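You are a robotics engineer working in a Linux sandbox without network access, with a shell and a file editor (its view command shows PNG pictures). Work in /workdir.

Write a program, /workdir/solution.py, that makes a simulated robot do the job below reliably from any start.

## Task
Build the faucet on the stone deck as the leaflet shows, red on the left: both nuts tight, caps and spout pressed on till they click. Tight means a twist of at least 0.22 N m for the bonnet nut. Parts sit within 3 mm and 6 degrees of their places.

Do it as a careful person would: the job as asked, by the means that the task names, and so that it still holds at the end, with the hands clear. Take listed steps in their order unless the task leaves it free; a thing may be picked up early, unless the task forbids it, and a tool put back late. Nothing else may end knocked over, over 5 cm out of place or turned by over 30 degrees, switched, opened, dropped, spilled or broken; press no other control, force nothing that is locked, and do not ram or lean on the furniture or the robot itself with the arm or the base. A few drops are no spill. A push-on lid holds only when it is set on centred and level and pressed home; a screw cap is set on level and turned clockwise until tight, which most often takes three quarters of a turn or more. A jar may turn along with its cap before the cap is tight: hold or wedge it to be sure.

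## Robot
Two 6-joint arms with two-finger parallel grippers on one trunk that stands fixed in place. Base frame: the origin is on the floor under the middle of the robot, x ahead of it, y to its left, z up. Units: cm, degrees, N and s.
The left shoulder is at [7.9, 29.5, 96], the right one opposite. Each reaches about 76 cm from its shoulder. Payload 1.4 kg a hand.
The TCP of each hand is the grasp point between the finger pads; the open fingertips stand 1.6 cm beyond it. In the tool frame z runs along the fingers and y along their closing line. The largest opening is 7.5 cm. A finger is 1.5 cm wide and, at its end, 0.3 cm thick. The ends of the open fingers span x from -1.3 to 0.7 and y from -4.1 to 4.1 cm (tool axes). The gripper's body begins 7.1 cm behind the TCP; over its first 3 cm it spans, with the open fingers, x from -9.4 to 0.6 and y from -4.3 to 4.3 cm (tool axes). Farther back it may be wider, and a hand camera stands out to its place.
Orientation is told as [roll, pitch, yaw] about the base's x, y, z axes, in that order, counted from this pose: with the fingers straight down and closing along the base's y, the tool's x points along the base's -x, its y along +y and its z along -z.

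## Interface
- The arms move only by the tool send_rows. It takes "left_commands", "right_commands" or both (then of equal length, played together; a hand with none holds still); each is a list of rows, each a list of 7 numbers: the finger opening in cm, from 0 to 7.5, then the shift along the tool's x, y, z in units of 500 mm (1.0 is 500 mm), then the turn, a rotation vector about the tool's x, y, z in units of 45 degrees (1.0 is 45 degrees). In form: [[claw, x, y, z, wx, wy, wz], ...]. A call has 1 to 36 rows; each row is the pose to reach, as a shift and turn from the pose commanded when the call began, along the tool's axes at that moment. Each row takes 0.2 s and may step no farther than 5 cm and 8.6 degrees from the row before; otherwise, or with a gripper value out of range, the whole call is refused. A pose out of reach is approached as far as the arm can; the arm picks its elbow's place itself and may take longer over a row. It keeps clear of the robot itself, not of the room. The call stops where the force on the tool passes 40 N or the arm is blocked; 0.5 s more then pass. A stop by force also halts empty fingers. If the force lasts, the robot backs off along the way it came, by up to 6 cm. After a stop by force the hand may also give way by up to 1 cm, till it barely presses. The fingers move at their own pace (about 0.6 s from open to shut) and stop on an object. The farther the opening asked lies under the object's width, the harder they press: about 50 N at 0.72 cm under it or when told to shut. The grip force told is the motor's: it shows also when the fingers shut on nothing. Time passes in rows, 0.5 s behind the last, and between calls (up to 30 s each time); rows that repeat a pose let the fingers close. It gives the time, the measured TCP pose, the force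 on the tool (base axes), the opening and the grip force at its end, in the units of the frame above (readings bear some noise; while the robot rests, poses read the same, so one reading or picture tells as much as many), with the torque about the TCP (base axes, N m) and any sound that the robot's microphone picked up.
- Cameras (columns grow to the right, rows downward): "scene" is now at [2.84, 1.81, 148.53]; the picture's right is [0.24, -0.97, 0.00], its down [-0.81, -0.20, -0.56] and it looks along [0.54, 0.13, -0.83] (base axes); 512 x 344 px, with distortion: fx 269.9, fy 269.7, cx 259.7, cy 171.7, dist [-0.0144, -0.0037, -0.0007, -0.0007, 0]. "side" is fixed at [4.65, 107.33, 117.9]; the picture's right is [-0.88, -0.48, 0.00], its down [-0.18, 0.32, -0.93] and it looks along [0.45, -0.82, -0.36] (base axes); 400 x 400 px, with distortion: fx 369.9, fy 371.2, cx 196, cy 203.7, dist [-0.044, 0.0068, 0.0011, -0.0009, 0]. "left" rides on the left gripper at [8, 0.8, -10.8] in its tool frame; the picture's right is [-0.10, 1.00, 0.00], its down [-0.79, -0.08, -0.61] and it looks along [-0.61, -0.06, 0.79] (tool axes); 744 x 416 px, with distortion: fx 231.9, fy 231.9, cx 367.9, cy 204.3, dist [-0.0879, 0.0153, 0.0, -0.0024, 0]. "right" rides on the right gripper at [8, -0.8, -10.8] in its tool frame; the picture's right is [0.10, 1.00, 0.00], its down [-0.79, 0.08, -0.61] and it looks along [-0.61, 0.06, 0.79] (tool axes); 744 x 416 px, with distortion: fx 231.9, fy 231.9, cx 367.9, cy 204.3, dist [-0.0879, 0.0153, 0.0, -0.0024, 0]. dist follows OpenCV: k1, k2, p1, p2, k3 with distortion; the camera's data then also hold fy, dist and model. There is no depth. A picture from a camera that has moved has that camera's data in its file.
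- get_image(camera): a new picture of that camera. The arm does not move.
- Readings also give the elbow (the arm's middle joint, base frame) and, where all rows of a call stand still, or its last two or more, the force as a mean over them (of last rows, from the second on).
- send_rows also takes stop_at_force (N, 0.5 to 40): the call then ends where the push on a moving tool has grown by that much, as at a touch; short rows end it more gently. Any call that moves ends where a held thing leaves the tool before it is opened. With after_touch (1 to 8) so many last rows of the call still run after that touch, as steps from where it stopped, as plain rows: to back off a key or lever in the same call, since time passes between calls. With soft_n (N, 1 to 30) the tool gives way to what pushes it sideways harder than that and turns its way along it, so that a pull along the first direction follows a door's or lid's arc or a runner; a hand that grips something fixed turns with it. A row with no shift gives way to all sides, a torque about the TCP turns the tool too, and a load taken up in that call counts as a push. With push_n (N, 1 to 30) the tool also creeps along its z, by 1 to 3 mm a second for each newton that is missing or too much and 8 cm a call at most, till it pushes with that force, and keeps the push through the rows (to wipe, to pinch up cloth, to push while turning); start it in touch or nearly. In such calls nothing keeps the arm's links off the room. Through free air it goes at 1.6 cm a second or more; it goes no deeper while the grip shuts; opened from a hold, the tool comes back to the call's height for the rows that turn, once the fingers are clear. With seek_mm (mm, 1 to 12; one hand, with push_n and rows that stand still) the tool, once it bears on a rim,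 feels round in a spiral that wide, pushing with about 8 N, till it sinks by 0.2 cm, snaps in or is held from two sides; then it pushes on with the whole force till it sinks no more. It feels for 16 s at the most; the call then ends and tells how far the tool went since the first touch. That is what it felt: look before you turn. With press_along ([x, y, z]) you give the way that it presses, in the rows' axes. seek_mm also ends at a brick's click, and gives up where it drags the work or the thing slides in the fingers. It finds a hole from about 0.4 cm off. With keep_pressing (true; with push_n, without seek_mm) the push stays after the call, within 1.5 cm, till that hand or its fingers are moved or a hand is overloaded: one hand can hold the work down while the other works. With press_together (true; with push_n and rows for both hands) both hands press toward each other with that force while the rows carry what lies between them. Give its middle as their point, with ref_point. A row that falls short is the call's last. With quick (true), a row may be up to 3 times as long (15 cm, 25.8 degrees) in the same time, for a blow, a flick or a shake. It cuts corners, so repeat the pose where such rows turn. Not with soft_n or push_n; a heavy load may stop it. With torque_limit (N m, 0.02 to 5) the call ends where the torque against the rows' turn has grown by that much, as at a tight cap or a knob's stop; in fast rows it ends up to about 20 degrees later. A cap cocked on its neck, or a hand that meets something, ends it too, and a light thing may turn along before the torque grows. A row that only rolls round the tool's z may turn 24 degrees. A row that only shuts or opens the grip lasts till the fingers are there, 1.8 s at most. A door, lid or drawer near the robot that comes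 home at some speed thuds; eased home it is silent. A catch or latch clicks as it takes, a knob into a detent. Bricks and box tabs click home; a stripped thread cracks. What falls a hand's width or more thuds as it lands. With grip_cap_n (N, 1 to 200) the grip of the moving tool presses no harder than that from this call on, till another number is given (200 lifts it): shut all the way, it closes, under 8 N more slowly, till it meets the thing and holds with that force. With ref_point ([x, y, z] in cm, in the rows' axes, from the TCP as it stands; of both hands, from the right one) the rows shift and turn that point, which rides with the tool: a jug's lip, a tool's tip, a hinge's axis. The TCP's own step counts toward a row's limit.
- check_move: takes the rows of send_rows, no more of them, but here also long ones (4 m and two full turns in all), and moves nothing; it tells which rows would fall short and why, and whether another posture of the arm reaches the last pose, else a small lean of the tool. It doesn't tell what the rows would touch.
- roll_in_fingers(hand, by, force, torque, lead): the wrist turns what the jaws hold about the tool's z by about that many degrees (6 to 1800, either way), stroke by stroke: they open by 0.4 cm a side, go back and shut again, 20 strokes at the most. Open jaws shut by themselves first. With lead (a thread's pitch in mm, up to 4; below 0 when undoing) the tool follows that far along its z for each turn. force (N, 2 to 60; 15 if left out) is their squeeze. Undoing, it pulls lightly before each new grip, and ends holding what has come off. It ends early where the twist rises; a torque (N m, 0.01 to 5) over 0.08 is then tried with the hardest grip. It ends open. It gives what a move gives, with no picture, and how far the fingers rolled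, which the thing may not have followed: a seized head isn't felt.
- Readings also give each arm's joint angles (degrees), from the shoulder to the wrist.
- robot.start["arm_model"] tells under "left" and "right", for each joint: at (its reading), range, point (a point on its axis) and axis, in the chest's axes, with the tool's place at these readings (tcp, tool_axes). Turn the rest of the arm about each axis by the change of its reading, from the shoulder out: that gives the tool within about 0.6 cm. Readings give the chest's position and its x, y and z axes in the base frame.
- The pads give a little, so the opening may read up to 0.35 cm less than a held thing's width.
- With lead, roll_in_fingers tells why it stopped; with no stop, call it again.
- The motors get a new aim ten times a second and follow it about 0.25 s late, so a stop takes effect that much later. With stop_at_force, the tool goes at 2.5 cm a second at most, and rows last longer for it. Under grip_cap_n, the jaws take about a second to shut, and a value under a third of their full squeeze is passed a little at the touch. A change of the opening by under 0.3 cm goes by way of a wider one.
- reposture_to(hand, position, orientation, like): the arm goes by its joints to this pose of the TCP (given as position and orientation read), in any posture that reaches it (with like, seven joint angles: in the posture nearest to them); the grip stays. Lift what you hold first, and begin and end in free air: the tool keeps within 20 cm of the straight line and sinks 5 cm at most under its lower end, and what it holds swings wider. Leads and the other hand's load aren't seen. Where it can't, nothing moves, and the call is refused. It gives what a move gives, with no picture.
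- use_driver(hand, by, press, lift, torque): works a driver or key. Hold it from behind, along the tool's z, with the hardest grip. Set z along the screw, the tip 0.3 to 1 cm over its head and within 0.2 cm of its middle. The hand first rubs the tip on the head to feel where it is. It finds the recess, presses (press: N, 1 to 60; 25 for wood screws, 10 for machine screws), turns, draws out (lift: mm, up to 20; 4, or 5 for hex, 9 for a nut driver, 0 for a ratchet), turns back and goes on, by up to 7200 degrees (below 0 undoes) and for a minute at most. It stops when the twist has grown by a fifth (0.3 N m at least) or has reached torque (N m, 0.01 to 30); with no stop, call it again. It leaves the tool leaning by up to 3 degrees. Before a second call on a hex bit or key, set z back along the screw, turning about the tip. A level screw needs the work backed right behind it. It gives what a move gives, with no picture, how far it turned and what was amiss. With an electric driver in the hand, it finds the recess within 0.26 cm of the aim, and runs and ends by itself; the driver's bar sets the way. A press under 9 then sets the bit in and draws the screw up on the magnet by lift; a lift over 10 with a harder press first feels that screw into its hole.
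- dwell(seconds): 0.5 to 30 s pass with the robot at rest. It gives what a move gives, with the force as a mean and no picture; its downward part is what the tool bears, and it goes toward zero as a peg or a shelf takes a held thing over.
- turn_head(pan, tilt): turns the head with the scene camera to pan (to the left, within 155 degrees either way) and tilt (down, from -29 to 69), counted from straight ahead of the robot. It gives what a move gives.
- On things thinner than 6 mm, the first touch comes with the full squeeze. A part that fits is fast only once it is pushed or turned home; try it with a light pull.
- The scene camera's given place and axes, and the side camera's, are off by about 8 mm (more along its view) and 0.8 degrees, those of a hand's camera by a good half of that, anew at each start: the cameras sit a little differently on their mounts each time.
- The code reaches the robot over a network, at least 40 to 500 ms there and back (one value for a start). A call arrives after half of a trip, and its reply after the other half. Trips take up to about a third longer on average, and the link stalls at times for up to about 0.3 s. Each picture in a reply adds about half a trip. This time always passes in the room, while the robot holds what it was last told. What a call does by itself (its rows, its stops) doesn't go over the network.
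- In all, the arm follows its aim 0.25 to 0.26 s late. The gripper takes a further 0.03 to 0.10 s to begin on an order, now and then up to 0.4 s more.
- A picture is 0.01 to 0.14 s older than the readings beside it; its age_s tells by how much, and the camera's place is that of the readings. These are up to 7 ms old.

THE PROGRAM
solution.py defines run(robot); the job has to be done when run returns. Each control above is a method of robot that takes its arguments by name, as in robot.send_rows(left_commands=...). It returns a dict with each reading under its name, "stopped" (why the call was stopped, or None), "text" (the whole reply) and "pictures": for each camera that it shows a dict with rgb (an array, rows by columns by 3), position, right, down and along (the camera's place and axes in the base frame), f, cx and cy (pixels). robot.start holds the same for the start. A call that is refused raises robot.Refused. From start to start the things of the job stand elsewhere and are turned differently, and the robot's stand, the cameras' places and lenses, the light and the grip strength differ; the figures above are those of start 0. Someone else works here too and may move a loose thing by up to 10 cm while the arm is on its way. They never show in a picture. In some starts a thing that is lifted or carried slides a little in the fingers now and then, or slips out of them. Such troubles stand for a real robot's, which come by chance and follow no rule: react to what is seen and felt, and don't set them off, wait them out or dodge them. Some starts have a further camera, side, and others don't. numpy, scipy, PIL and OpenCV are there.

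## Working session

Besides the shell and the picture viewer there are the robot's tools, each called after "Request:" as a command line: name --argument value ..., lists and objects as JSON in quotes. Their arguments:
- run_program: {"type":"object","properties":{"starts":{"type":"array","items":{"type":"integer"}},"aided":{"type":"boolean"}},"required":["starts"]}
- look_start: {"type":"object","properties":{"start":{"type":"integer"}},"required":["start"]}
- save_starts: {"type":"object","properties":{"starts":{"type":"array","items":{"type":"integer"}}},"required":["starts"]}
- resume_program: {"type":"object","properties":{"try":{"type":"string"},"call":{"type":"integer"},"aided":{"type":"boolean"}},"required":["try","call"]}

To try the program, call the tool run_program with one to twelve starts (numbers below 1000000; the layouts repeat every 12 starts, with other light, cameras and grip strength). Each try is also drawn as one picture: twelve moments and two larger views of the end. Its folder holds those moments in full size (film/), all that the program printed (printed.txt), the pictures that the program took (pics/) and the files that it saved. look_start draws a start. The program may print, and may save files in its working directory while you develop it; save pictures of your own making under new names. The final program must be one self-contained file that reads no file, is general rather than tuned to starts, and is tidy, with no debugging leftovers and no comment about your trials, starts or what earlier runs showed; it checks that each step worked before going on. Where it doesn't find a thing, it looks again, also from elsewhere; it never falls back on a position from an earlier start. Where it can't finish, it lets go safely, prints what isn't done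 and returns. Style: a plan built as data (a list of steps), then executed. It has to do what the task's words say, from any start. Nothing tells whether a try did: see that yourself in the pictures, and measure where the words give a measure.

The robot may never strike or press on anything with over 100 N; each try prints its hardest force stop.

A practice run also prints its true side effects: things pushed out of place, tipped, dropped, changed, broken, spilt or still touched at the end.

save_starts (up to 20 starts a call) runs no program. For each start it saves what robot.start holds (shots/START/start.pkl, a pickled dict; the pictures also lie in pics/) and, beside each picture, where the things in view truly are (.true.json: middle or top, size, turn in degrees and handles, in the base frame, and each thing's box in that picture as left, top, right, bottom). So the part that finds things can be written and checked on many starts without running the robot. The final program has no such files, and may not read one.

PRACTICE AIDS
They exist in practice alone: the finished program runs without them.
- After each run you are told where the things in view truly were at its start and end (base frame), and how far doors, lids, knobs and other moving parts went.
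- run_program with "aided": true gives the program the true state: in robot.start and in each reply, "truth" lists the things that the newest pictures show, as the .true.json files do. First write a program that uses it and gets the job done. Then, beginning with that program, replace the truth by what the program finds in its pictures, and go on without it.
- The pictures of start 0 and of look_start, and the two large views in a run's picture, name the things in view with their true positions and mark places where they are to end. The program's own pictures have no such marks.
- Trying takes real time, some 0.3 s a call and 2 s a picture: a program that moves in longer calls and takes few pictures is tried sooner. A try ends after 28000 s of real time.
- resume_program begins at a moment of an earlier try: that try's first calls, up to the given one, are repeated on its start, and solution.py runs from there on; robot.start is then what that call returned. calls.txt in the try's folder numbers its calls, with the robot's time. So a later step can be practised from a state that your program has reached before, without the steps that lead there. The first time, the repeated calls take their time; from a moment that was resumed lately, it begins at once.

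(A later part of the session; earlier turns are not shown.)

```bash
cd /workdir; ls; ls src dev; wc -l src/* /tmp/final_a.py; cp /tmp/final_a.py /workdir/solution.py; cat src/90_worker*
```

```text
__pycache__
dev
pics
runs
shots
solution.py
src
src_ctx3
src_ctx5
src_ctx8
start0
v
dev:
a1.py
a2.py
a3.py
a4.py
a5.py
a6.py
a7.py
a8.py
a9.py
b1.py
b10.py
b11.py
b2.py
b3.py
b4.py
b5.py
b6.py
b7.py
b8.py
b9.py
base.py
build.sh
c1.py
c2.py
c3.py
c4.py
c5.py
c6.py
c7.py
c8.py
cache_0.pkl
cache_1.pkl
cache_10.pkl
cache_11.pkl
cache_2.pkl
cache_3.pkl
cache_4.pkl
cache_5.pkl
cache_6.pkl
cache_7.pkl
cache_8.pkl
cache_9.pkl
cal.py
d1.py
d2.py
d3.py
data.py
deckfits.pkl
e1.py
e2.py
e3.py
e4.py
e5.py
e6.py
e7.py
e8.py
e9.py
f1.py
f10.py
f11.py
f12.py
f13.py
f14.py
f15.py
f2.py
f3.py
f4.py
f5.py
f6.py
f7.py
f8.py
f9.py
fit.py
g1.py
g2.py
g3.py
g4.py
g5.py
h1.py
h10.py
h2.py
h3.py
h4.py
h5.py
h6.py
h7.py
h8.py
h9.py
k1.py
k2.py
k3.py
k4.py
k5.py
k6.py
lib.py
lk.py
lockB
m1.py
n1.py
n10.py
n11.py
n2.py
n3.py
n4.py
n5.py
n6.py
n7.py
n8.py
n9.py
p1.py
p2.py
p3.py
p4.py
p5.py
p6.py
p7.py
p8.py
q1.py
q10.py
q11.py
q2.py
q3.py
q4.py
q5.py
q6.py
q7.py
q8.py
q9.py
r1.py
r2.py
r3.py
r4.py
r5.py
r6.py
r7.py
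spy.py
vis.py
x1.py
x2.py
x3.py
x4.py
x5.py
x6.py
x7.py
x8.py
xrig.py
y1.py
y2.py
y3.py
y4.py
y5.py
z1.py
z2.py
z3.py
z4.py
z5.py

src:
10_geometry.py
20_shapes.py
30_things.py
40_vision.py
50_kinematics.py
60_belief.py
70_arm.py
80_scene.py
85_planning.py
90_worker.py
92_fitter.py
99_plan.py
   118 src/10_geometry.py
   158 src/20_shapes.py
   164 src/30_things.py
   211 src/40_vision.py
   148 src/50_kinematics.py
    74 src/60_belief.py
   139 src/70_arm.py
   315 src/80_scene.py
   359 src/85_planning.py
   308 src/90_worker.py
   391 src/92_fitter.py
    61 src/99_plan.py
  2411 /tmp/final_a.py
  4857 total


# ----------------------------------------------------------------------------------------------
# The worker: moving about, looking, taking things and letting them go.
# ----------------------------------------------------------------------------------------------

PARKED = {side: polar(side, -50 * MIRROR[side], 28, 101, 12) for side in SIDES}
# For each round of looking about: the head's turn, and each hand's lookouts as bearing, radius and lean.
ROUNDS = ((0, {"left": ((25, 36, 10), (-5, 44, 15), (-30, 36, 5)), "right": ((-15, 36, 10), (15, 44, 15), (40, 40, 5))}),
          (20, {"left": ((20, 52, 25), (0, 55, 30), (-18, 52, 25)), "right": ((-10, 50, 25), (15, 55, 30), (35, 55, 30))}),
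          (-25, {"left": ((55, 34, 0), (5, 28, 0), (-45, 32, 0)), "right": ((-35, 32, 0), (0, 28, 0), (45, 30, 0))}))
SHOVED, CARRIED_OFF = spread((0.7, 0.7, 0.05), (1, 1, 8)), spread((5, 5, 0.01), (0.05, 0.05, 8))
DRAGGED = spread((0.5, 0.5, 0.01), (0.05, 0.05, 1.5))
SLIDES = (0.4, 8), (1.2, 3), (1.5, 8)  # of a thing between the pads: cm and degrees


class Worker:
    def __init__(self, robot):
        self.robot, self.scene = robot, Scene()
        self.arms = {side: Arm(robot, self.scene.belief, side) for side in SIDES}
        self.out = set(SIDES)  # the arms that are not parked
        self.holds = {}  # how each arm has its fingers round a thing
        self.origins = {}  # where each thing was last picked up, and how it then sat in the hand
        self.unseen = set()  # the things that were not where the last picture should have shown them
        self.snag = Shape()  # where a hand has just been stopped by something
        self.head = robot.start["head pan, tilt"]

    def held(self, arm):
        return next((thing for thing in self.scene.parts if thing.holder is arm), None)

    def checked(self, arm, stopped):
        """Make sure that a move went through, and that what the hand held is still in it."""
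        thing = self.held(arm)
        if thing and arm.gap < 0.15 + (self.holds[arm].grip.width - 0.6) * bool(stopped):
            self.scene.forget(thing)
            raise Mishap(f"the {thing.kind.name} slipped out of the fingers")
        if stopped:
            raise Mishap(stopped)

    def move(self, arm, goal, pace=2.5):
        self.checked(arm, arm.glide(goal, pace))

    def body(self, arm):
        """Balls that fill the hand and what it holds."""
        thing = self.held(arm)
        if not thing:
            return hand_balls(arm.side, round(arm.gap, 1), arm.claw)
        skin = apply(self.scene.belief.poses[thing], thing.shape.skin)
        return np.vstack([np.c_[skin, np.full(len(skin), 0.1)], hand_balls(arm.side, round(arm.gap, 1))])

    def obstacles(self, arm):
        return self.scene.hazards([self.held(arm)]) + self.arms[OTHER[arm.side]].shape()

    def travel(self, arm, goal):
        """A hand that is stopped on its way goes back, and keeps off that place on its next way."""
        arm.find_aim()
        self.out.add(arm.side)
        start, load = arm.hand().pose, self.held(arm)
        stops, self.snag = plan_way(self.obstacles(arm) + self.snag, arm.side, start, goal, self.body(arm)), Shape()
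        if stops is None:
            raise Mishap(f"the {arm.side} hand has no clear way")
        for behind, stop in zip([start, *stops], stops):
            try:
                self.move(arm, stop, 3.5 if load else 4.5)
            except Mishap:
                if arm.aim_lost and self.held(arm) is load:
                    self.snag = (fingers(arm.gap) + PALM).moved(shifted(arm.hand().pose, 3 * unit((stop - behind)[:3, 3])))
                    arm.find_aim()
                    arm.glide(behind)
                raise

    def creep(self, arm, miss, way, backs):
        """Close in on a goal, coming against this way. miss tells the shift that is still to go."""
        for back in backs:
            self.checked(arm, arm.nudge(miss() + back * way, rows=2))
        for share in (0.9, 0.7, 0.5, 0.5):
            if norm(cross(miss(), way)) > 0.1:
                self.checked(arm, arm.nudge(share * (miss() + backs[-1] * way), rows=2))

    def park(self, *sides):
        for side in SIDES:
            if side in sides and side in self.out:
                self.travel(self.arms[side], PARKED[side])
                self.out.remove(side)

    def employ(self, side):
        """That arm, with the other out of its way."""
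        self.park(OTHER[side])
        return self.arms[side]

    def upsets(self, thing):
        """How the thing may have shifted unseen. The spout's bend lets it slide far through the fingers."""
        if isinstance(thing.holder, Arm):
            held = self.scene.belief.poses[thing]
            about_pads, lengthwise = carry(frame(PAD - held[:3, 3])), spread((0, 0, 0.3), 0, held[:3, :3])
            return [about_pads @ spread((far, 0.02, far), (0.3, turned, 0.3)) @ about_pads.T + lengthwise
                    for far, turned in (SLIDES if thing.kind is SPOUT else SLIDES[:1])]
        if thing is self.scene.deck:
            return [DRAGGED]
        if thing.fitted:
            return [spread(0, (2, 2, 12))] if thing.kind.period else []
        return [SHOVED]

    def study(self, shot, things):
        """Only a near shot tells whether a thing has shifted, and none from the hand that holds a slender one."""
        for thing in self.scene.known(things):
            telling = norm(self.scene.foot(thing) - shot.view.eye) < 35 and not (thing.kind.slender and thing.holder is shot.arm)
            seen = self.scene.observe(shot, thing, self.upsets(thing) if telling else ())
            if seen is not None:
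                (self.unseen.discard if seen else self.unseen.add)(thing)

    def look(self, arm, *things):
        """Take a picture from the hand, and mend from it what is believed of these things."""
        shot = Shot(arm.look(), arm, arm.q, arm.gap)
        self.study(shot, things)
        return shot

    def look_out(self, arm, bearing, radius, lean, height=98):
        arm.claw, obstacles = FULLY_OPEN, self.scene.hazards()
        lookouts = [within_reach(arm.side, polar(arm.side, bearing, radius, height + rise, lean)) for rise in (0, 3, 6, 9)]
        room = clearances(obstacles, arm.side, lookouts, self.body(arm))[0].min(1)
        self.travel(arm, lookouts[np.minimum(room, 3).argmax()])
        shot = self.look(arm)
        self.scene.calibrate(shot)
        return shot

    def look_round(self, point, short=8, height=94):
        """Two shots of the surroundings of a point, with the hand this far short of it."""
        side = min(SIDES, key=lambda side: norm(point - SHOULDER[side]) - 8 * (side in self.out))
        arm, radius = self.employ(side), np.clip(norm((point - SHOULDER[side])[:2]) - short, 28, 55)
        shots = [self.look_out(arm, heading(outward(side, point)) + aside, radius, max(0, 1.5 * (radius - 36)), height)
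                 for aside in (-8, 8)]
        for shot in shots:
            self.study(shot, [self.scene.deck, *self.scene.trays])
        return shots

    def look_from_head(self, pan):
        self.park(*SIDES)
        self.robot.turn_head(pan=self.head[0] + pan, tilt=self.head[1])
        shot = Shot(View(self.robot.get_image(camera="scene")["pictures"]["scene"]))
        belief, pose = self.scene.belief, shot.view.pose
        belief.assign("head", belief.fixed(pose), spread((0.7, 0.7, 1.2), 0.7, pose[:3, :3]))
        return shot

    def survey(self, things):
        """Look over the whole bench, from ever new places, till these things are found.
        As one part may have been taken for another, each further round judges the untouched ones anew."""
        scene, earlier = self.scene, []
        for pan, lookouts in ROUNDS:
            fresh = [self.look_out(self.employ(side), *lookout) for side in SIDES for lookout in lookouts[side]]
            shots = [self.look_from_head(pan), *fresh, *earlier]
            for shot, thing in itertools.product(shots, scene.known([scene.deck, *scene.trays])):
                scene.observe(shot, thing)
            for thing in scene.known(scene.parts + scene.rings) if earlier else ():
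                if thing.on_stand:
                    del scene.belief.poses[thing]
            if scene.find([scene.deck], shots):
                scene.find(scene.trays, shots)
                scene.find(scene.parts + scene.rings, shots)
            if scene.known(things) == things:
                return
            earlier = fresh
        raise Mishap("cannot find the " + ", ".join(thing.kind.name for thing in things if not scene.known([thing])))

    def follow_deck(self):
        """Look from the head whether the deck has been moved, with all that is on it."""
        def score(pose):
            scene.belief.poses[deck] = pose
            return scene.match(shot, deck, scene.estimate(deck))[0].score

        scene, deck, shot = self.scene, self.scene.deck, self.look_from_head(0)
        self.study(shot, scene.trays)
        before, foot = scene.pose(deck), scene.foot(deck)
        match, _ = scene.match(shot, deck, scene.estimate(deck), CARRIED_OFF)
        moved = nudged(before, step_between(before, match.pose, foot) * (1, 1, 0, 0, 0, 1), foot)
        if score(moved) > score(before) + 0.15:
            scene.belief.poses[deck] = moved
            scene.belief.blur(deck, DRAGGED)
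            scene.observe(shot, deck)

    def confirm(self, arm, thing, *others):
        """Look whether the thing is still where the hand is heading."""
        before = self.scene.foot(thing)
        self.unseen.discard(thing)
        self.look(arm, *others, thing)
        if thing in self.unseen and not thing.fitted:
            self.scene.give_up(thing)
            raise Mishap(f"the {thing.kind.name} is not where it was")
        if norm(self.scene.foot(thing) - before) > 1.5:
            raise Mishap(f"the {thing.kind.name} has moved")

    def neighbours(self, thing):
        scene = self.scene
        return [other for other in scene.known()
                if other is not thing and (other.kind.large or norm(scene.foot(other) - scene.foot(thing)) < 14)]

    def approach(self, thing, hold):
        """Bring the open hand round the thing."""
        def goal(back=0.0):
            return hold.hand(scene.pose(thing), back)

        scene, arm = self.scene, self.employ(hold.side)
        arm.claw = hold.grip.opening
        self.travel(arm, within_reach(arm.side, goal(hold.clear(thing, scene.pose(thing)) + 2.5), 1.5))
        self.holds[arm] = hold
        self.confirm(arm, thing, *self.neighbours(thing))
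        self.move(arm, goal(2.0))
        self.confirm(arm, thing)
        self.creep(arm, lambda: (goal() - arm.hand().pose)[:3, 3], hold.way(goal()), (1.2, 0.6, 0.25, 0.0))
        tips = apply(goal(), FINGER_END)
        if tips[2] < scene.floor(tips) + 0.2:
            arm.press(2, 4)
        return arm

    def shut(self, arm, thing):
        arm.grip(0.0)
        width = self.holds[arm].grip.width
        if not max(width - 0.55, 0.6 * width) < arm.gap < width + 0.3:
            if thing in self.unseen or not thing.fitted:
                self.scene.give_up(thing)
            raise Mishap(f"the fingers missed the {thing.kind.name}")

    def pick_up(self, thing, hold):
        scene, arm = self.scene, self.approach(thing, hold)
        self.shut(arm, thing)
        origin, lift = scene.pose(thing), 4 + thing.kind.sunk * thing.on_stand
        if thing.on_stand and thing.kind.has_stand:
            scene.empty_stands[thing] = origin
        thing.on_stand = False
        scene.pinch(thing, arm, apply(hold.hand(np.eye(4)), PAD))
        self.origins[thing] = origin, scene.belief.poses[thing]
        if arm.glide(within_reach(arm.side, shifted(arm.hand().pose, Z * lift), 1.0), 2.0):
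            scene.forget(thing)
            raise Mishap(f"the {thing.kind.name} does not come up with the hand")
        self.checked(arm, None)
        self.look(arm, thing)

    def withdraw(self, arm, thing):
        """Ease off, as fingers that open under a load spring; then open them and draw them clear of the thing."""
        arm.find_aim()
        hold, hand = self.holds.pop(arm), arm.hand().pose
        arm.grip(hold.grip.opening)
        for back in (2.0, hold.clear(thing, self.scene.pose(thing)) + 1.0):
            self.move(arm, within_reach(arm.side, shifted(hand, hold.way(hand) * back), 1.0))

    def hand_for(self, arm, hold, target):
        """The hand's pose that brings what it holds to the target, spun about the target's axis as the hold has it."""
        thing = self.held(arm)
        hand = inverse(self.scene.belief.poses[thing])
        spin = wrap(heading(hold.hand(np.eye(4))[:3, 1]) - heading(hand[:3, 1]))
        if thing.kind.period and abs(wrap(spin, thing.kind.period)) < 6:
            spin -= wrap(spin, thing.kind.period)
        self.holds[arm] = replace(self.holds[arm], head_on=hold.head_on)
        return target @ upright(0, spin) @ hand

    def set_down(self, arm, hold, pose, rest):
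        """Let go of the held thing in this pose. It is taken to come to rest that way up."""
        thing, scene = self.held(arm), self.scene
        self.travel(arm, within_reach(arm.side, self.hand_for(arm, hold, shifted(pose, Z * 3.5)), 1.5))
        self.look(arm, scene.deck, thing)
        self.move(arm, self.hand_for(arm, hold, shifted(pose, Z * 0.6)), 1.5)
        arm.press(3, 6)
        thing.rest = rest
        scene.settle(thing, scene.pose(thing))
        self.withdraw(arm, thing)

    def put_back(self, arm):
        """Let go of the held thing with the hand as it was when it took it. The thing has to be found again."""
        thing = self.held(arm)
        origin, self.scene.belief.poses[thing] = self.origins[thing]
        self.set_down(arm, self.holds[arm], origin, thing.rest)
        self.scene.forget(thing)

    def drag(self, thing, hook, slide):
        """Slide a hollow thing along with the fingertips in its top."""
        def goal(over=0.0):
            return hook.hand(scene.foot(thing) + Z * (thing.kind.height + over))

        scene, arm = self.scene, self.employ(hook.side)
        arm.claw = 0.0
        self.travel(arm, within_reach(arm.side, goal(5), 1.5))
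        self.confirm(arm, thing, *self.neighbours(thing))
        self.move(arm, within_reach(arm.side, goal(2), 0.9), 1.0)
        self.confirm(arm, thing)
        self.creep(arm, lambda: (goal() - arm.hand().pose)[:3, 3], Z, (1.2, 0.7, 0.35))
        arm.press(2, 5)
        before = arm.hand().pose
        arm.nudge(slide - Z * 0.3, rows=min(36, math.ceil(norm(slide) / 0.3)))
        scene.settle(thing, shifted(scene.pose(thing), (arm.hand().pose - before)[:3, 3]))
        scene.forget(thing)
        arm.find_aim()
        self.move(arm, within_reach(arm.side, shifted(arm.hand().pose, Z * 3), 1.0), 1.0)

    def recover(self):
        """After a mishap: lift what is still held, and draw empty hands clear."""
        for arm, hold in list(self.holds.items()):
            arm.find_aim()
            hand = arm.hand().pose
            if not self.held(arm):
                arm.grip(self.holds.pop(arm).grip.opening)
            arm.glide(within_reach(arm.side, shifted(hand, (Z if self.held(arm) else hold.way(hand)) * 6), 1.5), 2.0)

    def stand_clear(self):
        """Put back what is still held, and park the arms."""
        for arm in self.arms.values():
            if self.held(arm):
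                self.put_back(arm)
        self.park(*SIDES)
```

```bash
cd /workdir; cat src/92_fitter*; cat src/99_plan*
```

```text
# ----------------------------------------------------------------------------------------------
# The fitter: the steps that the plan is made of.
# ----------------------------------------------------------------------------------------------

@dataclass(frozen=True)
class Seat:
    """How a part goes onto its post. Heights are those of its foot over the slab."""
    height: float
    entry: float  # here it is level with the top of what it goes onto
    mouth: float  # here the close fit begins
    safe: float  # from here down it may be let go
    force: float
    click_forces: tuple = ()  # if it has to click: what to go on with after the first force
    wobble: float = 1.0  # how many degrees it may lean there
    play: float = 1.2  # a foot that is farther than this from the post's axis has gone down beside it
    short: float = 0.0  # a push makes the wrist give way and the foot slide outward, so it is aimed this much short


CARTRIDGE_SEAT, CAP_SEAT = Seat(0.0, 2.1, 2.1, 1.0, 9, wobble=0.35), Seat(7.0, 7.72, 7.72, 7.37, 5, (6, 12))
SEATS = {RED_CARTRIDGE: CARTRIDGE_SEAT, BLUE_CARTRIDGE: CARTRIDGE_SEAT, NUT: Seat(1.6, 7.72, 4.8, 4.45, 6),
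         TALL_BASE: Seat(0.0, 7.72, 3.6, 3.25, 7), HANDLE: Seat(4.8, 7.72, 7.72, 6.2, 8),
         RED_CAP: CAP_SEAT, BLUE_CAP: CAP_SEAT, GASKET: Seat(0.0, 5.8, 5.8, 1.5, 4), LOW_BASE: Seat(0.5, 5.8, 5.8, 3.5, 6),
         ROD: Seat(0.0, 3.1, 3.1, 1.6, 4, wobble=0.35, play=0.7, short=0.25), ROD_CAP: Seat(8.4, 9.4, 9.4, 8.9, 3, (3, 8, 13)),
         SPOUT: Seat(2.7, 5.8, 5.8, 4.6, 8, (8, 14), wobble=3.0, short=0.1)}
CORES = RED_CARTRIDGE, BLUE_CARTRIDGE, ROD  # the parts that others are threaded onto
TIGHT, TIGHT_HEIGHT = 0.5, 1.2  # N m as read, with the wrist's friction in it; where a nut then sits
SQUARE = 3.0  # degrees
ROCKING = (0, 0), (3, 0), (1, 2.5), (1, -2.5), (-2, 0)  # degrees ahead and aside
SINKING = 0.022  # cm that the hand's reading sinks for each N that it presses
MOST_CARRIES, MOST_SLIDES = 7, 3


class Fitter(Worker):
    def __init__(self, robot):
        super().__init__(robot)
        self.parts = {}  # by kind and post
        self.leg = None
        self.tries = 0  # at getting the held part to where it is to go

    def part(self, kind, post):
        """The part that goes there. Of two alike, each goes to the post on its side."""
        if (kind, post) not in self.parts:
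            deck = self.scene.pose(self.scene.deck)
            free = [thing for thing in self.scene.parts if thing.kind is kind and thing not in self.parts.values()]
            self.parts[kind, post] = max(self.scene.known(free), default=free[0],
                                         key=lambda thing: POSTS[post][1] * deck[:3, 1] @ self.scene.foot(thing))
        return self.parts[kind, post]

    def stack(self, post):
        """The parts that are on the post."""
        return [thing for (_, its_post), thing in self.parts.items() if its_post == post and thing.fitted]

    def bearer(self, kind, post):
        """What such a part is fitted to: the cartridge or rod in the post, or else the deck."""
        return next((thing for thing in self.stack(post) if thing.kind in CORES and kind not in CORES), self.scene.deck)

    def on_axis(self, kind, post, height):
        """The pose of such a part at this height on the post, leaning as its bearer does."""
        deck, bearer = self.scene.pose(self.scene.deck), self.bearer(kind, post)
        if bearer is self.scene.deck:
            return deck @ on_post(post, height)
        core = self.scene.belief.poses[bearer]
        return deck @ frame(apply(core, Z * height), turn_onto(Z, core[:3, 2]))

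    def on_deck(self, thing):
        """The height of the thing's foot over the slab, and how far it is turned from its proper way."""
        pose = inverse(self.scene.pose(self.scene.deck)) @ self.scene.pose(thing)
        return pose[2, 3] - SLAB_TOP, wrap(heading(pose[:3, 0]), thing.kind.period) if thing.kind.period else 0.0

    def clicked(self, post):
        """Whether the last sound that was heard while a hand was at this post was that of clicking on."""
        back = inverse(self.scene.pose(self.scene.deck))
        sounds = sorted((sound for arm in self.arms.values() for sound in arm.sounds), key=lambda sound: sound[0])
        words = [word for _, place, word in sounds if post == min(POSTS, key=lambda at: norm(apply(back, place)[:2] - POSTS[at]))]
        return words[-1:] == ["snap"]

    def mount(self, thing, post, height, yaw, seated=None):
        """The part is on its post: at this height, or down on its seat."""
        scene, seat = self.scene, SEATS[thing.kind]
        seated = seated or seat.height
        drop, bearer = max(height - seated, 0) / 2, self.bearer(thing.kind, post)
        pose = inverse(scene.pose(bearer)) @ self.on_axis(thing.kind, post, seated + drop) @ upright(0, yaw)
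        thing.holder, thing.rest, thing.on_stand = bearer, UPRIGHT, False
        scene.belief.assign(thing, scene.belief.fixed(pose), spread((0.04, 0.04, 0.12 + drop), (seat.wobble, seat.wobble, 4)))

    def leave(self, arm, thing, post, height, yaw):
        """Let go of a part on its post, and look how it sits."""
        self.mount(thing, post, height, yaw)
        self.withdraw(arm, thing)
        self.look(arm, self.scene.deck, *self.stack(post))
        height, yaw = self.on_deck(thing)
        if height < SEATS[thing.kind].height - 1.5:
            self.scene.forget(thing)
            raise Mishap(f"the {thing.kind.name} is not to be seen on its post")
        if height < SEATS[thing.kind].height - 0.3:
            self.mount(thing, post, height, yaw)

    def find_all(self):
        self.survey([self.scene.deck, *self.scene.parts])

    def search(self, thing, post):
        """Find a part whose place is unknown: first on its post or its stand, and round where it was last seen."""
        def may_be(pose):
            return norm((near - pose[:3, 3])[:2]) < 4 and not scene.distrust(kind, pose)

        def borne_out():
            if all(scene.match(shot, thing, scene.estimate(thing))[0].score > kind.faint for shot in shots):
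                self.study(shots[0], [thing])
                self.unseen.add(thing)
                return True
            scene.forget(thing)

        scene, kind = self.scene, thing.kind
        if thing in scene.last_seen:
            near = scene.last_seen[thing][:3, 3]
            shots = self.look_round(near)
            for yaw in np.arange(0, kind.period or 1, 15) if may_be(self.on_axis(kind, post, SEATS[kind].height)) else ():
                self.mount(thing, post, SEATS[kind].height + 1, yaw)
                if borne_out():
                    return
            if thing in scene.empty_stands and may_be(scene.empty_stands[thing]):
                thing.rest = frame(Z * kind.raised)
                scene.settle(thing, scene.empty_stands[thing])
                if borne_out():
                    thing.on_stand = True
                    del scene.empty_stands[thing]
                    return
            if scene.find([thing], shots, (near[:2] - 18, near[:2] + 18)):
                return
        self.survey([thing])

    def next_leg(self, thing, post):
        """The part's next carry, if there is one. One that cannot be gripped where it stands is first slid nearer."""
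        scene, kind, seat = self.scene, thing.kind, SEATS[thing.kind]
        for _ in range(MOST_SLIDES + 1):
            lowest = seat.height + kind.raised
            goal = self.on_axis(kind, post, lowest), seat.entry + 1 - lowest
            leg = plan_leg(scene, thing, scene.pose(thing), *goal)
            drag = not leg and kind.hollow and not thing.fallen and plan_drag(scene, thing, *goal)
            if not drag:
                return leg
            self.drag(thing, *drag)
            self.search(thing, post)
        return None

    def draw_near(self, kind, post):
        """While the deck is bare, slide the part nearer if it would be out of reach when its turn comes."""
        thing = self.part(kind, post)
        if not self.scene.known([thing]):
            self.search(thing, post)
        if kind.hollow:
            self.next_leg(thing, post)
        self.scene.foreseen[thing] = self.on_axis(kind, post, SEATS[kind].height)

    def fit(self, kind, post):
        scene, thing = self.scene, self.part(kind, post)
        scene.foreseen.clear()
        for _ in range(MOST_CARRIES):
            if not scene.known([thing]):
                self.search(thing, post)
            if thing.fitted:
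                return
            if not thing.holder:
                self.leg = self.next_leg(thing, post)
                if not self.leg:
                    (scene.give_up if thing.fallen else scene.forget)(thing)
                    raise Mishap(f"the {kind.name} is out of reach")
                self.pick_up(thing, self.leg.take)
                self.tries = 0
            self.tries += 1
            if self.tries > 3 and not kind.slender:
                self.put_back(thing.holder)
            elif self.leg.stop:
                self.set_down(thing.holder, self.leg.put, self.leg.stop.put.pose, self.leg.stop.rest)
                if self.leg.stop.put.pose[2, 2] < 0.99:
                    scene.forget(thing)
            else:
                (self.slip_on if kind is SPOUT else self.insert)(thing.holder, self.leg.put, post)
        raise Mishap(f"the {kind.name} does not get to its place")

    def aim(self, arm, post, height):
        """The pose that the held part is steered to at this height over its post."""
        kind = self.held(arm).kind
        pose = self.on_axis(kind, post, height)
        return shifted(pose, -SEATS[kind].short * outward(arm.side, pose[:3, 3]))

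    def hover(self, arm, goal, post):
        """Bring the held part over its post, and look at both."""
        self.travel(arm, within_reach(arm.side, goal, 1.5))
        self.look(arm, self.scene.deck, *self.stack(post), self.held(arm))
        if self.scene.deck in self.unseen and self.tries == 1:
            raise Mishap("the deck is not where it was")

    def beside(self, arm, post):
        """Whether the held part has gone down beside its post. A hand that presses is not where it is read: a look tells."""
        def off(deck):
            return norm((inverse(deck) @ scene.pose(thing))[:2, 3] - POSTS[post]) > SEATS[thing.kind].play

        scene, thing = self.scene, self.held(arm)
        if not off(scene.pose(scene.deck)):
            return False
        match, _ = scene.match(self.look(arm), scene.deck, scene.estimate(scene.deck), spread(0.5, 1.5))
        return match.score < 0.8 * DECK.faint or off(match.pose)

    def watch(self, arm, hold, post):
        """Bring the other hand to where it sees the held part's foot from the side. Gives that arm."""
        scene, thing, watcher = self.scene, self.held(arm), self.arms[OTHER[arm.side]]
        watcher.claw = FULLY_OPEN
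        sights = apply(self.aim(arm, post, SEATS[thing.kind].entry), np.outer((0.7, 0.2, min(hold.grip.tip + 0.5, 9)), Z))
        shunned = joined([(thing.shape.moved(scene.pose(thing)) + arm.shape()).moved(frame(Z * -drop)) for drop in (0, 5, 10)])
        for lookout in plan_watch(scene.solids([thing]) + arm.shape(), shunned, watcher.side, sights):
            self.travel(watcher, lookout)
            self.look(watcher, scene.deck, *self.stack(post), thing)
        return watcher

    def insert(self, arm, hold, post):
        def hand(height):
            return self.hand_for(arm, hold, self.aim(arm, post, height))

        def miss(height):
            return lambda: self.aim(arm, post, height)[:3, 3] - scene.foot(thing)

        def stuck():
            return self.on_deck(thing)[0] + SINKING * seat.force > seat.safe and not self.clicked(post)

        scene, thing = self.scene, self.held(arm)
        seat, watched = SEATS[thing.kind], (scene.deck, *self.stack(post), thing)
        self.hover(arm, hand(seat.entry + 3.5), post)
        doubtful = thing in self.unseen
        if thing.kind.slender and (doubtful or self.tries > 1):
            self.watch(arm, hold, post)
        self.move(arm, hand(seat.entry + 1.4), 1.0)
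        self.look(arm, *watched)
        if doubtful and thing in self.unseen and not thing.kind.slender:
            self.put_back(arm)
            raise Mishap(f"the {thing.kind.name} has shifted in the fingers")
        self.creep(arm, miss(seat.entry), Z, (0.9, 0.6, 0.35))
        self.look(arm, *watched)
        self.creep(arm, miss(seat.mouth), Z, np.arange(0.2, seat.entry - seat.mouth + 0.21, 0.7)[::-1])
        arm.press(seat.force, 6 + round((seat.mouth - seat.height) * 3.5))
        if stuck():
            arm.press(max(seat.force, 8), 5, seek_mm=4)
        height, yaw = self.on_deck(thing)
        amiss = not self.clicked(post) and (stuck() or height < seat.height - 0.75 or self.beside(arm, post))
        self.checked(arm, amiss and f"the {thing.kind.name} does not go on")
        self.click(arm, seat, post, hand(seat.height))
        self.leave(arm, thing, post, height + SINKING * seat.force, yaw)

    def slip_on(self, arm, hold, post):
        """For a tall part that a push would cock: the other hand watches its foot, it is lowered only while it is on
        its aim, and once it is well on the post it is left to slide down."""
        def hand(height):
            return self.hand_for(arm, hold, self.aim(arm, post, height))

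        def lower(by):
            self.checked(arm, arm.align(within_reach(arm.side, hand(self.on_deck(thing)[0]), 0.7), scene.foot(thing), -by))

        scene, thing = self.scene, self.held(arm)
        seat, watched = SEATS[thing.kind], (scene.deck, *self.stack(post), thing)
        self.hover(arm, hand(seat.entry + 4), post)
        for over in (2.6, 2.0):
            lower(max(self.on_deck(thing)[0] - seat.entry - over, 0))
        watcher = self.watch(arm, hold, post)
        to_go, waits = self.on_deck(thing)[0] - seat.safe + 2.2, 0
        while to_go > 0:
            height = self.on_deck(thing)[0]
            astray = norm(self.aim(arm, post, height)[:3, 3] - scene.foot(thing))
            if height < seat.entry - 0.5 and astray > 0.8:
                break
            if height < seat.safe:
                return self.leave(arm, thing, post, *self.on_deck(thing))
            waits = (waits + 1) % 4 if astray > 0.16 and abs(height - seat.entry + 0.1) < 0.9 else 0
            lower(0.4 * (not waits))
            to_go -= 0.4 * (not waits)
            self.look(watcher, *watched)
        raise Mishap(f"the {thing.kind.name} does not go on")

    def click(self, arm, seat, post, proper):
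        """Press till it clicks. That takes the part in line with its post, but the joints give way under the load:
        so the hand is brought back to its proper pose, and rocked about it."""
        pivot = self.scene.pose(self.scene.deck) @ on_post(post, seat.height)
        for force, (ahead, aside) in itertools.product(seat.click_forces, ROCKING):
            if not self.clicked(post):
                rocked = swung(proper, turn(turn(Z * hand_yaw(proper)) @ (aside, ahead, 0)), pivot[:3, 3])
                arm.align(rocked, pivot[:3, 3], 0.0, 5, **arm.downward(force))

    def regrip(self, thing, angle=0.0):
        """Bring a hand round a part on its post. Gives the arm, and how much of this turn it can make."""
        hold, stroke = plan_stroke(self.scene, thing, angle)
        if not hold:
            raise Mishap(f"the {thing.kind.name} is out of reach")
        return self.approach(thing, hold), stroke

    def press_home(self, kind, post):
        """Unless a part has clicked, or is seen to be down on its seat, press it again."""
        def home(play):
            return self.clicked(post) if seat.click_forces else self.on_deck(thing)[0] < seat.height + play

        self.fit(kind, post)
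        seat, thing = SEATS[kind], self.part(kind, post)
        if home(0.25) and (seat.click_forces or thing not in self.unseen):
            return
        arm, _ = self.regrip(thing)
        self.shut(arm, thing)
        proper = arm.hand().pose
        arm.press(seat.force if seat.click_forces else 14, 8)
        self.click(arm, seat, post, proper)
        self.leave(arm, thing, post, *self.on_deck(thing))
        if not home(0.4):
            raise Mishap(f"the {kind.name} does not go home")

    def swing(self, arm, pose, angle, **options):
        """Turn the hand round the axis of this pose, till it is that far from where its hold has it."""
        hold = self.holds[arm]
        now = wrap(hand_yaw(arm.hand().pose) - hand_yaw(hold.hand(pose)))
        angles = np.linspace(now, angle, math.ceil(abs(angle - now) / 8) + 2)[1:]
        return arm.follow([arm.joints_for(hold.hand(pose @ upright(0, a))) for a in angles], **options)

    def tighten(self, kind, post):
        def twist():
            return (arm.torque + cross(arm.hand().pose[:3, 3] - pose[:3, 3], arm.force) / 100)[2]

        self.fit(kind, post)
        nut = self.part(kind, post)
        (arm, stroke), pose = self.regrip(nut, -360), self.scene.pose(nut)
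        for _ in range(round(1800 / -stroke)):
            self.shut(arm, nut)
            stopped = self.swing(arm, pose, stroke, torque_limit=0.15)
            for _ in range(5 * bool(stopped)):
                if twist() < TIGHT:
                    arm.nudge(0 * Z, -4 * Z, pose[:3, 3], rest=2)
            if twist() >= TIGHT:
                self.mount(nut, post, TIGHT_HEIGHT, 0.0, TIGHT_HEIGHT)
                return self.withdraw(arm, nut)
            arm.grip(self.holds[arm].grip.opening)
            arm.find_aim()
            pose = shifted(pose, Z * stroke / 3600)
            self.checked(arm, self.swing(arm, pose, 0.0))
        raise Mishap("the nut does not get tight")

    def lift_and_turn(self, arm, thing, post, angle):
        """Turn a part that locks when it clicks: it is lifted off its catch for that."""
        lift, goal = 1.3, hand_yaw(arm.hand().pose) + angle
        arm.nudge(Z * lift, rows=3)
        while self.clicked(post) and lift < 2:
            arm.nudge(Z * 0.5, rows=2)
            lift += 0.5
        for _ in range(3):
            left = wrap(goal - hand_yaw(arm.hand().pose))
            foot, rows = self.scene.foot(thing), math.ceil(abs(left) / 5) + 1
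            if abs(left) < 1 or arm.nudge(0 * Z, Z * left, foot, rows, torque_limit=0.3):
                break
        arm.nudge(Z * (1.0 - lift), rows=2)

    def sight(self, spout, post):
        """Look from above where the spout points: the hand that is at it sees too little of it."""
        def merit(off):
            estimate = scene.estimate(scene.deck) @ on_post(post, height) @ upright(0, yaw + off)
            return sum(scene.match(shot, spout, estimate, spread(0.15, (1.5, 1.5, 2)))[0].score for shot in shots) + 0.1 * (not off)

        scene = self.scene
        height, yaw = SEATS[SPOUT].height + 0.2 * (not self.clicked(post)), self.on_deck(spout)[1]
        shots = self.look_round(apply(scene.pose(spout), -X * SPOUT_ARC), 0, 104)
        self.mount(spout, post, height, yaw + max(range(-15, 16, 3), key=merit))
        for shot in shots:
            scene.observe(shot, spout)

    def square(self, kind, post):
        """Turn a part on its post till it points the proper way."""
        self.fit(kind, post)
        thing = self.part(kind, post)
        for _ in range(5):
            if kind is SPOUT:
                self.sight(thing, post)
            if abs(self.on_deck(thing)[1]) < SQUARE + 1.0 * (kind is SPOUT and self.clicked(post)):
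                return
            arm, stroke = self.regrip(thing, -self.on_deck(thing)[1])
            self.shut(arm, thing)
            (height, yaw), before = self.on_deck(thing), hand_yaw(arm.hand().pose)
            if kind is SPOUT:
                self.lift_and_turn(arm, thing, post, stroke)
            else:
                self.swing(arm, self.scene.pose(thing), stroke, torque_limit=0.5)
            self.leave(arm, thing, post, height, yaw + hand_yaw(arm.hand().pose) - before)
        raise Mishap(f"the {kind.name} does not turn into line")

    def inspect(self):
        for shot in self.look_round(self.scene.foot(self.scene.deck)):
            self.study(shot, self.parts.values())


# ----------------------------------------------------------------------------------------------
# The plan, in the leaflet's order. A step that finds its work done only checks it.
# ----------------------------------------------------------------------------------------------

def steps(actions, *parts):
    return [(action, kind, post) for kind, post in parts for action in actions.split()]


def pair(hot, cold=None):
    return (hot, "hot"), (cold or hot, "cold")


ASSEMBLY = [
    *steps("fit press_home", *pair(RED_CARTRIDGE, BLUE_CARTRIDGE)),
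    *steps("fit press_home tighten", *pair(NUT)),
    *steps("fit press_home", *pair(TALL_BASE)),
    *steps("fit press_home square", *pair(HANDLE)),
    *steps("fit press_home", *pair(RED_CAP, BLUE_CAP)),
    *steps("fit press_home", (GASKET, "shank"), (LOW_BASE, "shank"), (ROD, "guide"), (ROD_CAP, "guide")),
    *steps("fit square press_home", (SPOUT, "shank")),
]
PLAN = [
    ("find_all",),
    *steps("draw_near", *(part for action, *part in ASSEMBLY if action == "fit")),
    *ASSEMBLY,
    ("inspect",),
    *steps("square", *pair(HANDLE), (SPOUT, "shank")),
    *steps("press_home", *pair(RED_CAP, BLUE_CAP), (ROD_CAP, "guide"), (SPOUT, "shank")),
]
TRIES = 8


def describe(step):
    return " ".join(getattr(word, "name", word) for word in step)


def carry_out(fitter, step):
    """Tells whether the step was done. Whatever goes wrong, the hands are drawn clear and it is tried anew."""
    for attempt in range(TRIES):
        try:
            if attempt:
                fitter.recover()
            if attempt and fitter.scene.deck in fitter.unseen:
                fitter.follow_deck()
            getattr(fitter, step[0])(*step[1:])
            return True
        except Exception as mishap:
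            print(f"{describe(step)}: {mishap}")
    return False


def run(robot):
    fitter = Fitter(robot)
    left = list(itertools.dropwhile(lambda step: carry_out(fitter, step), PLAN))
    if left:
        with contextlib.suppress(Mishap, robot.Refused):
            fitter.recover()
    carry_out(fitter, ("stand_clear",))
    print("Not done: " + "; ".join(map(describe, left)) if left else "The faucet is built.")
```

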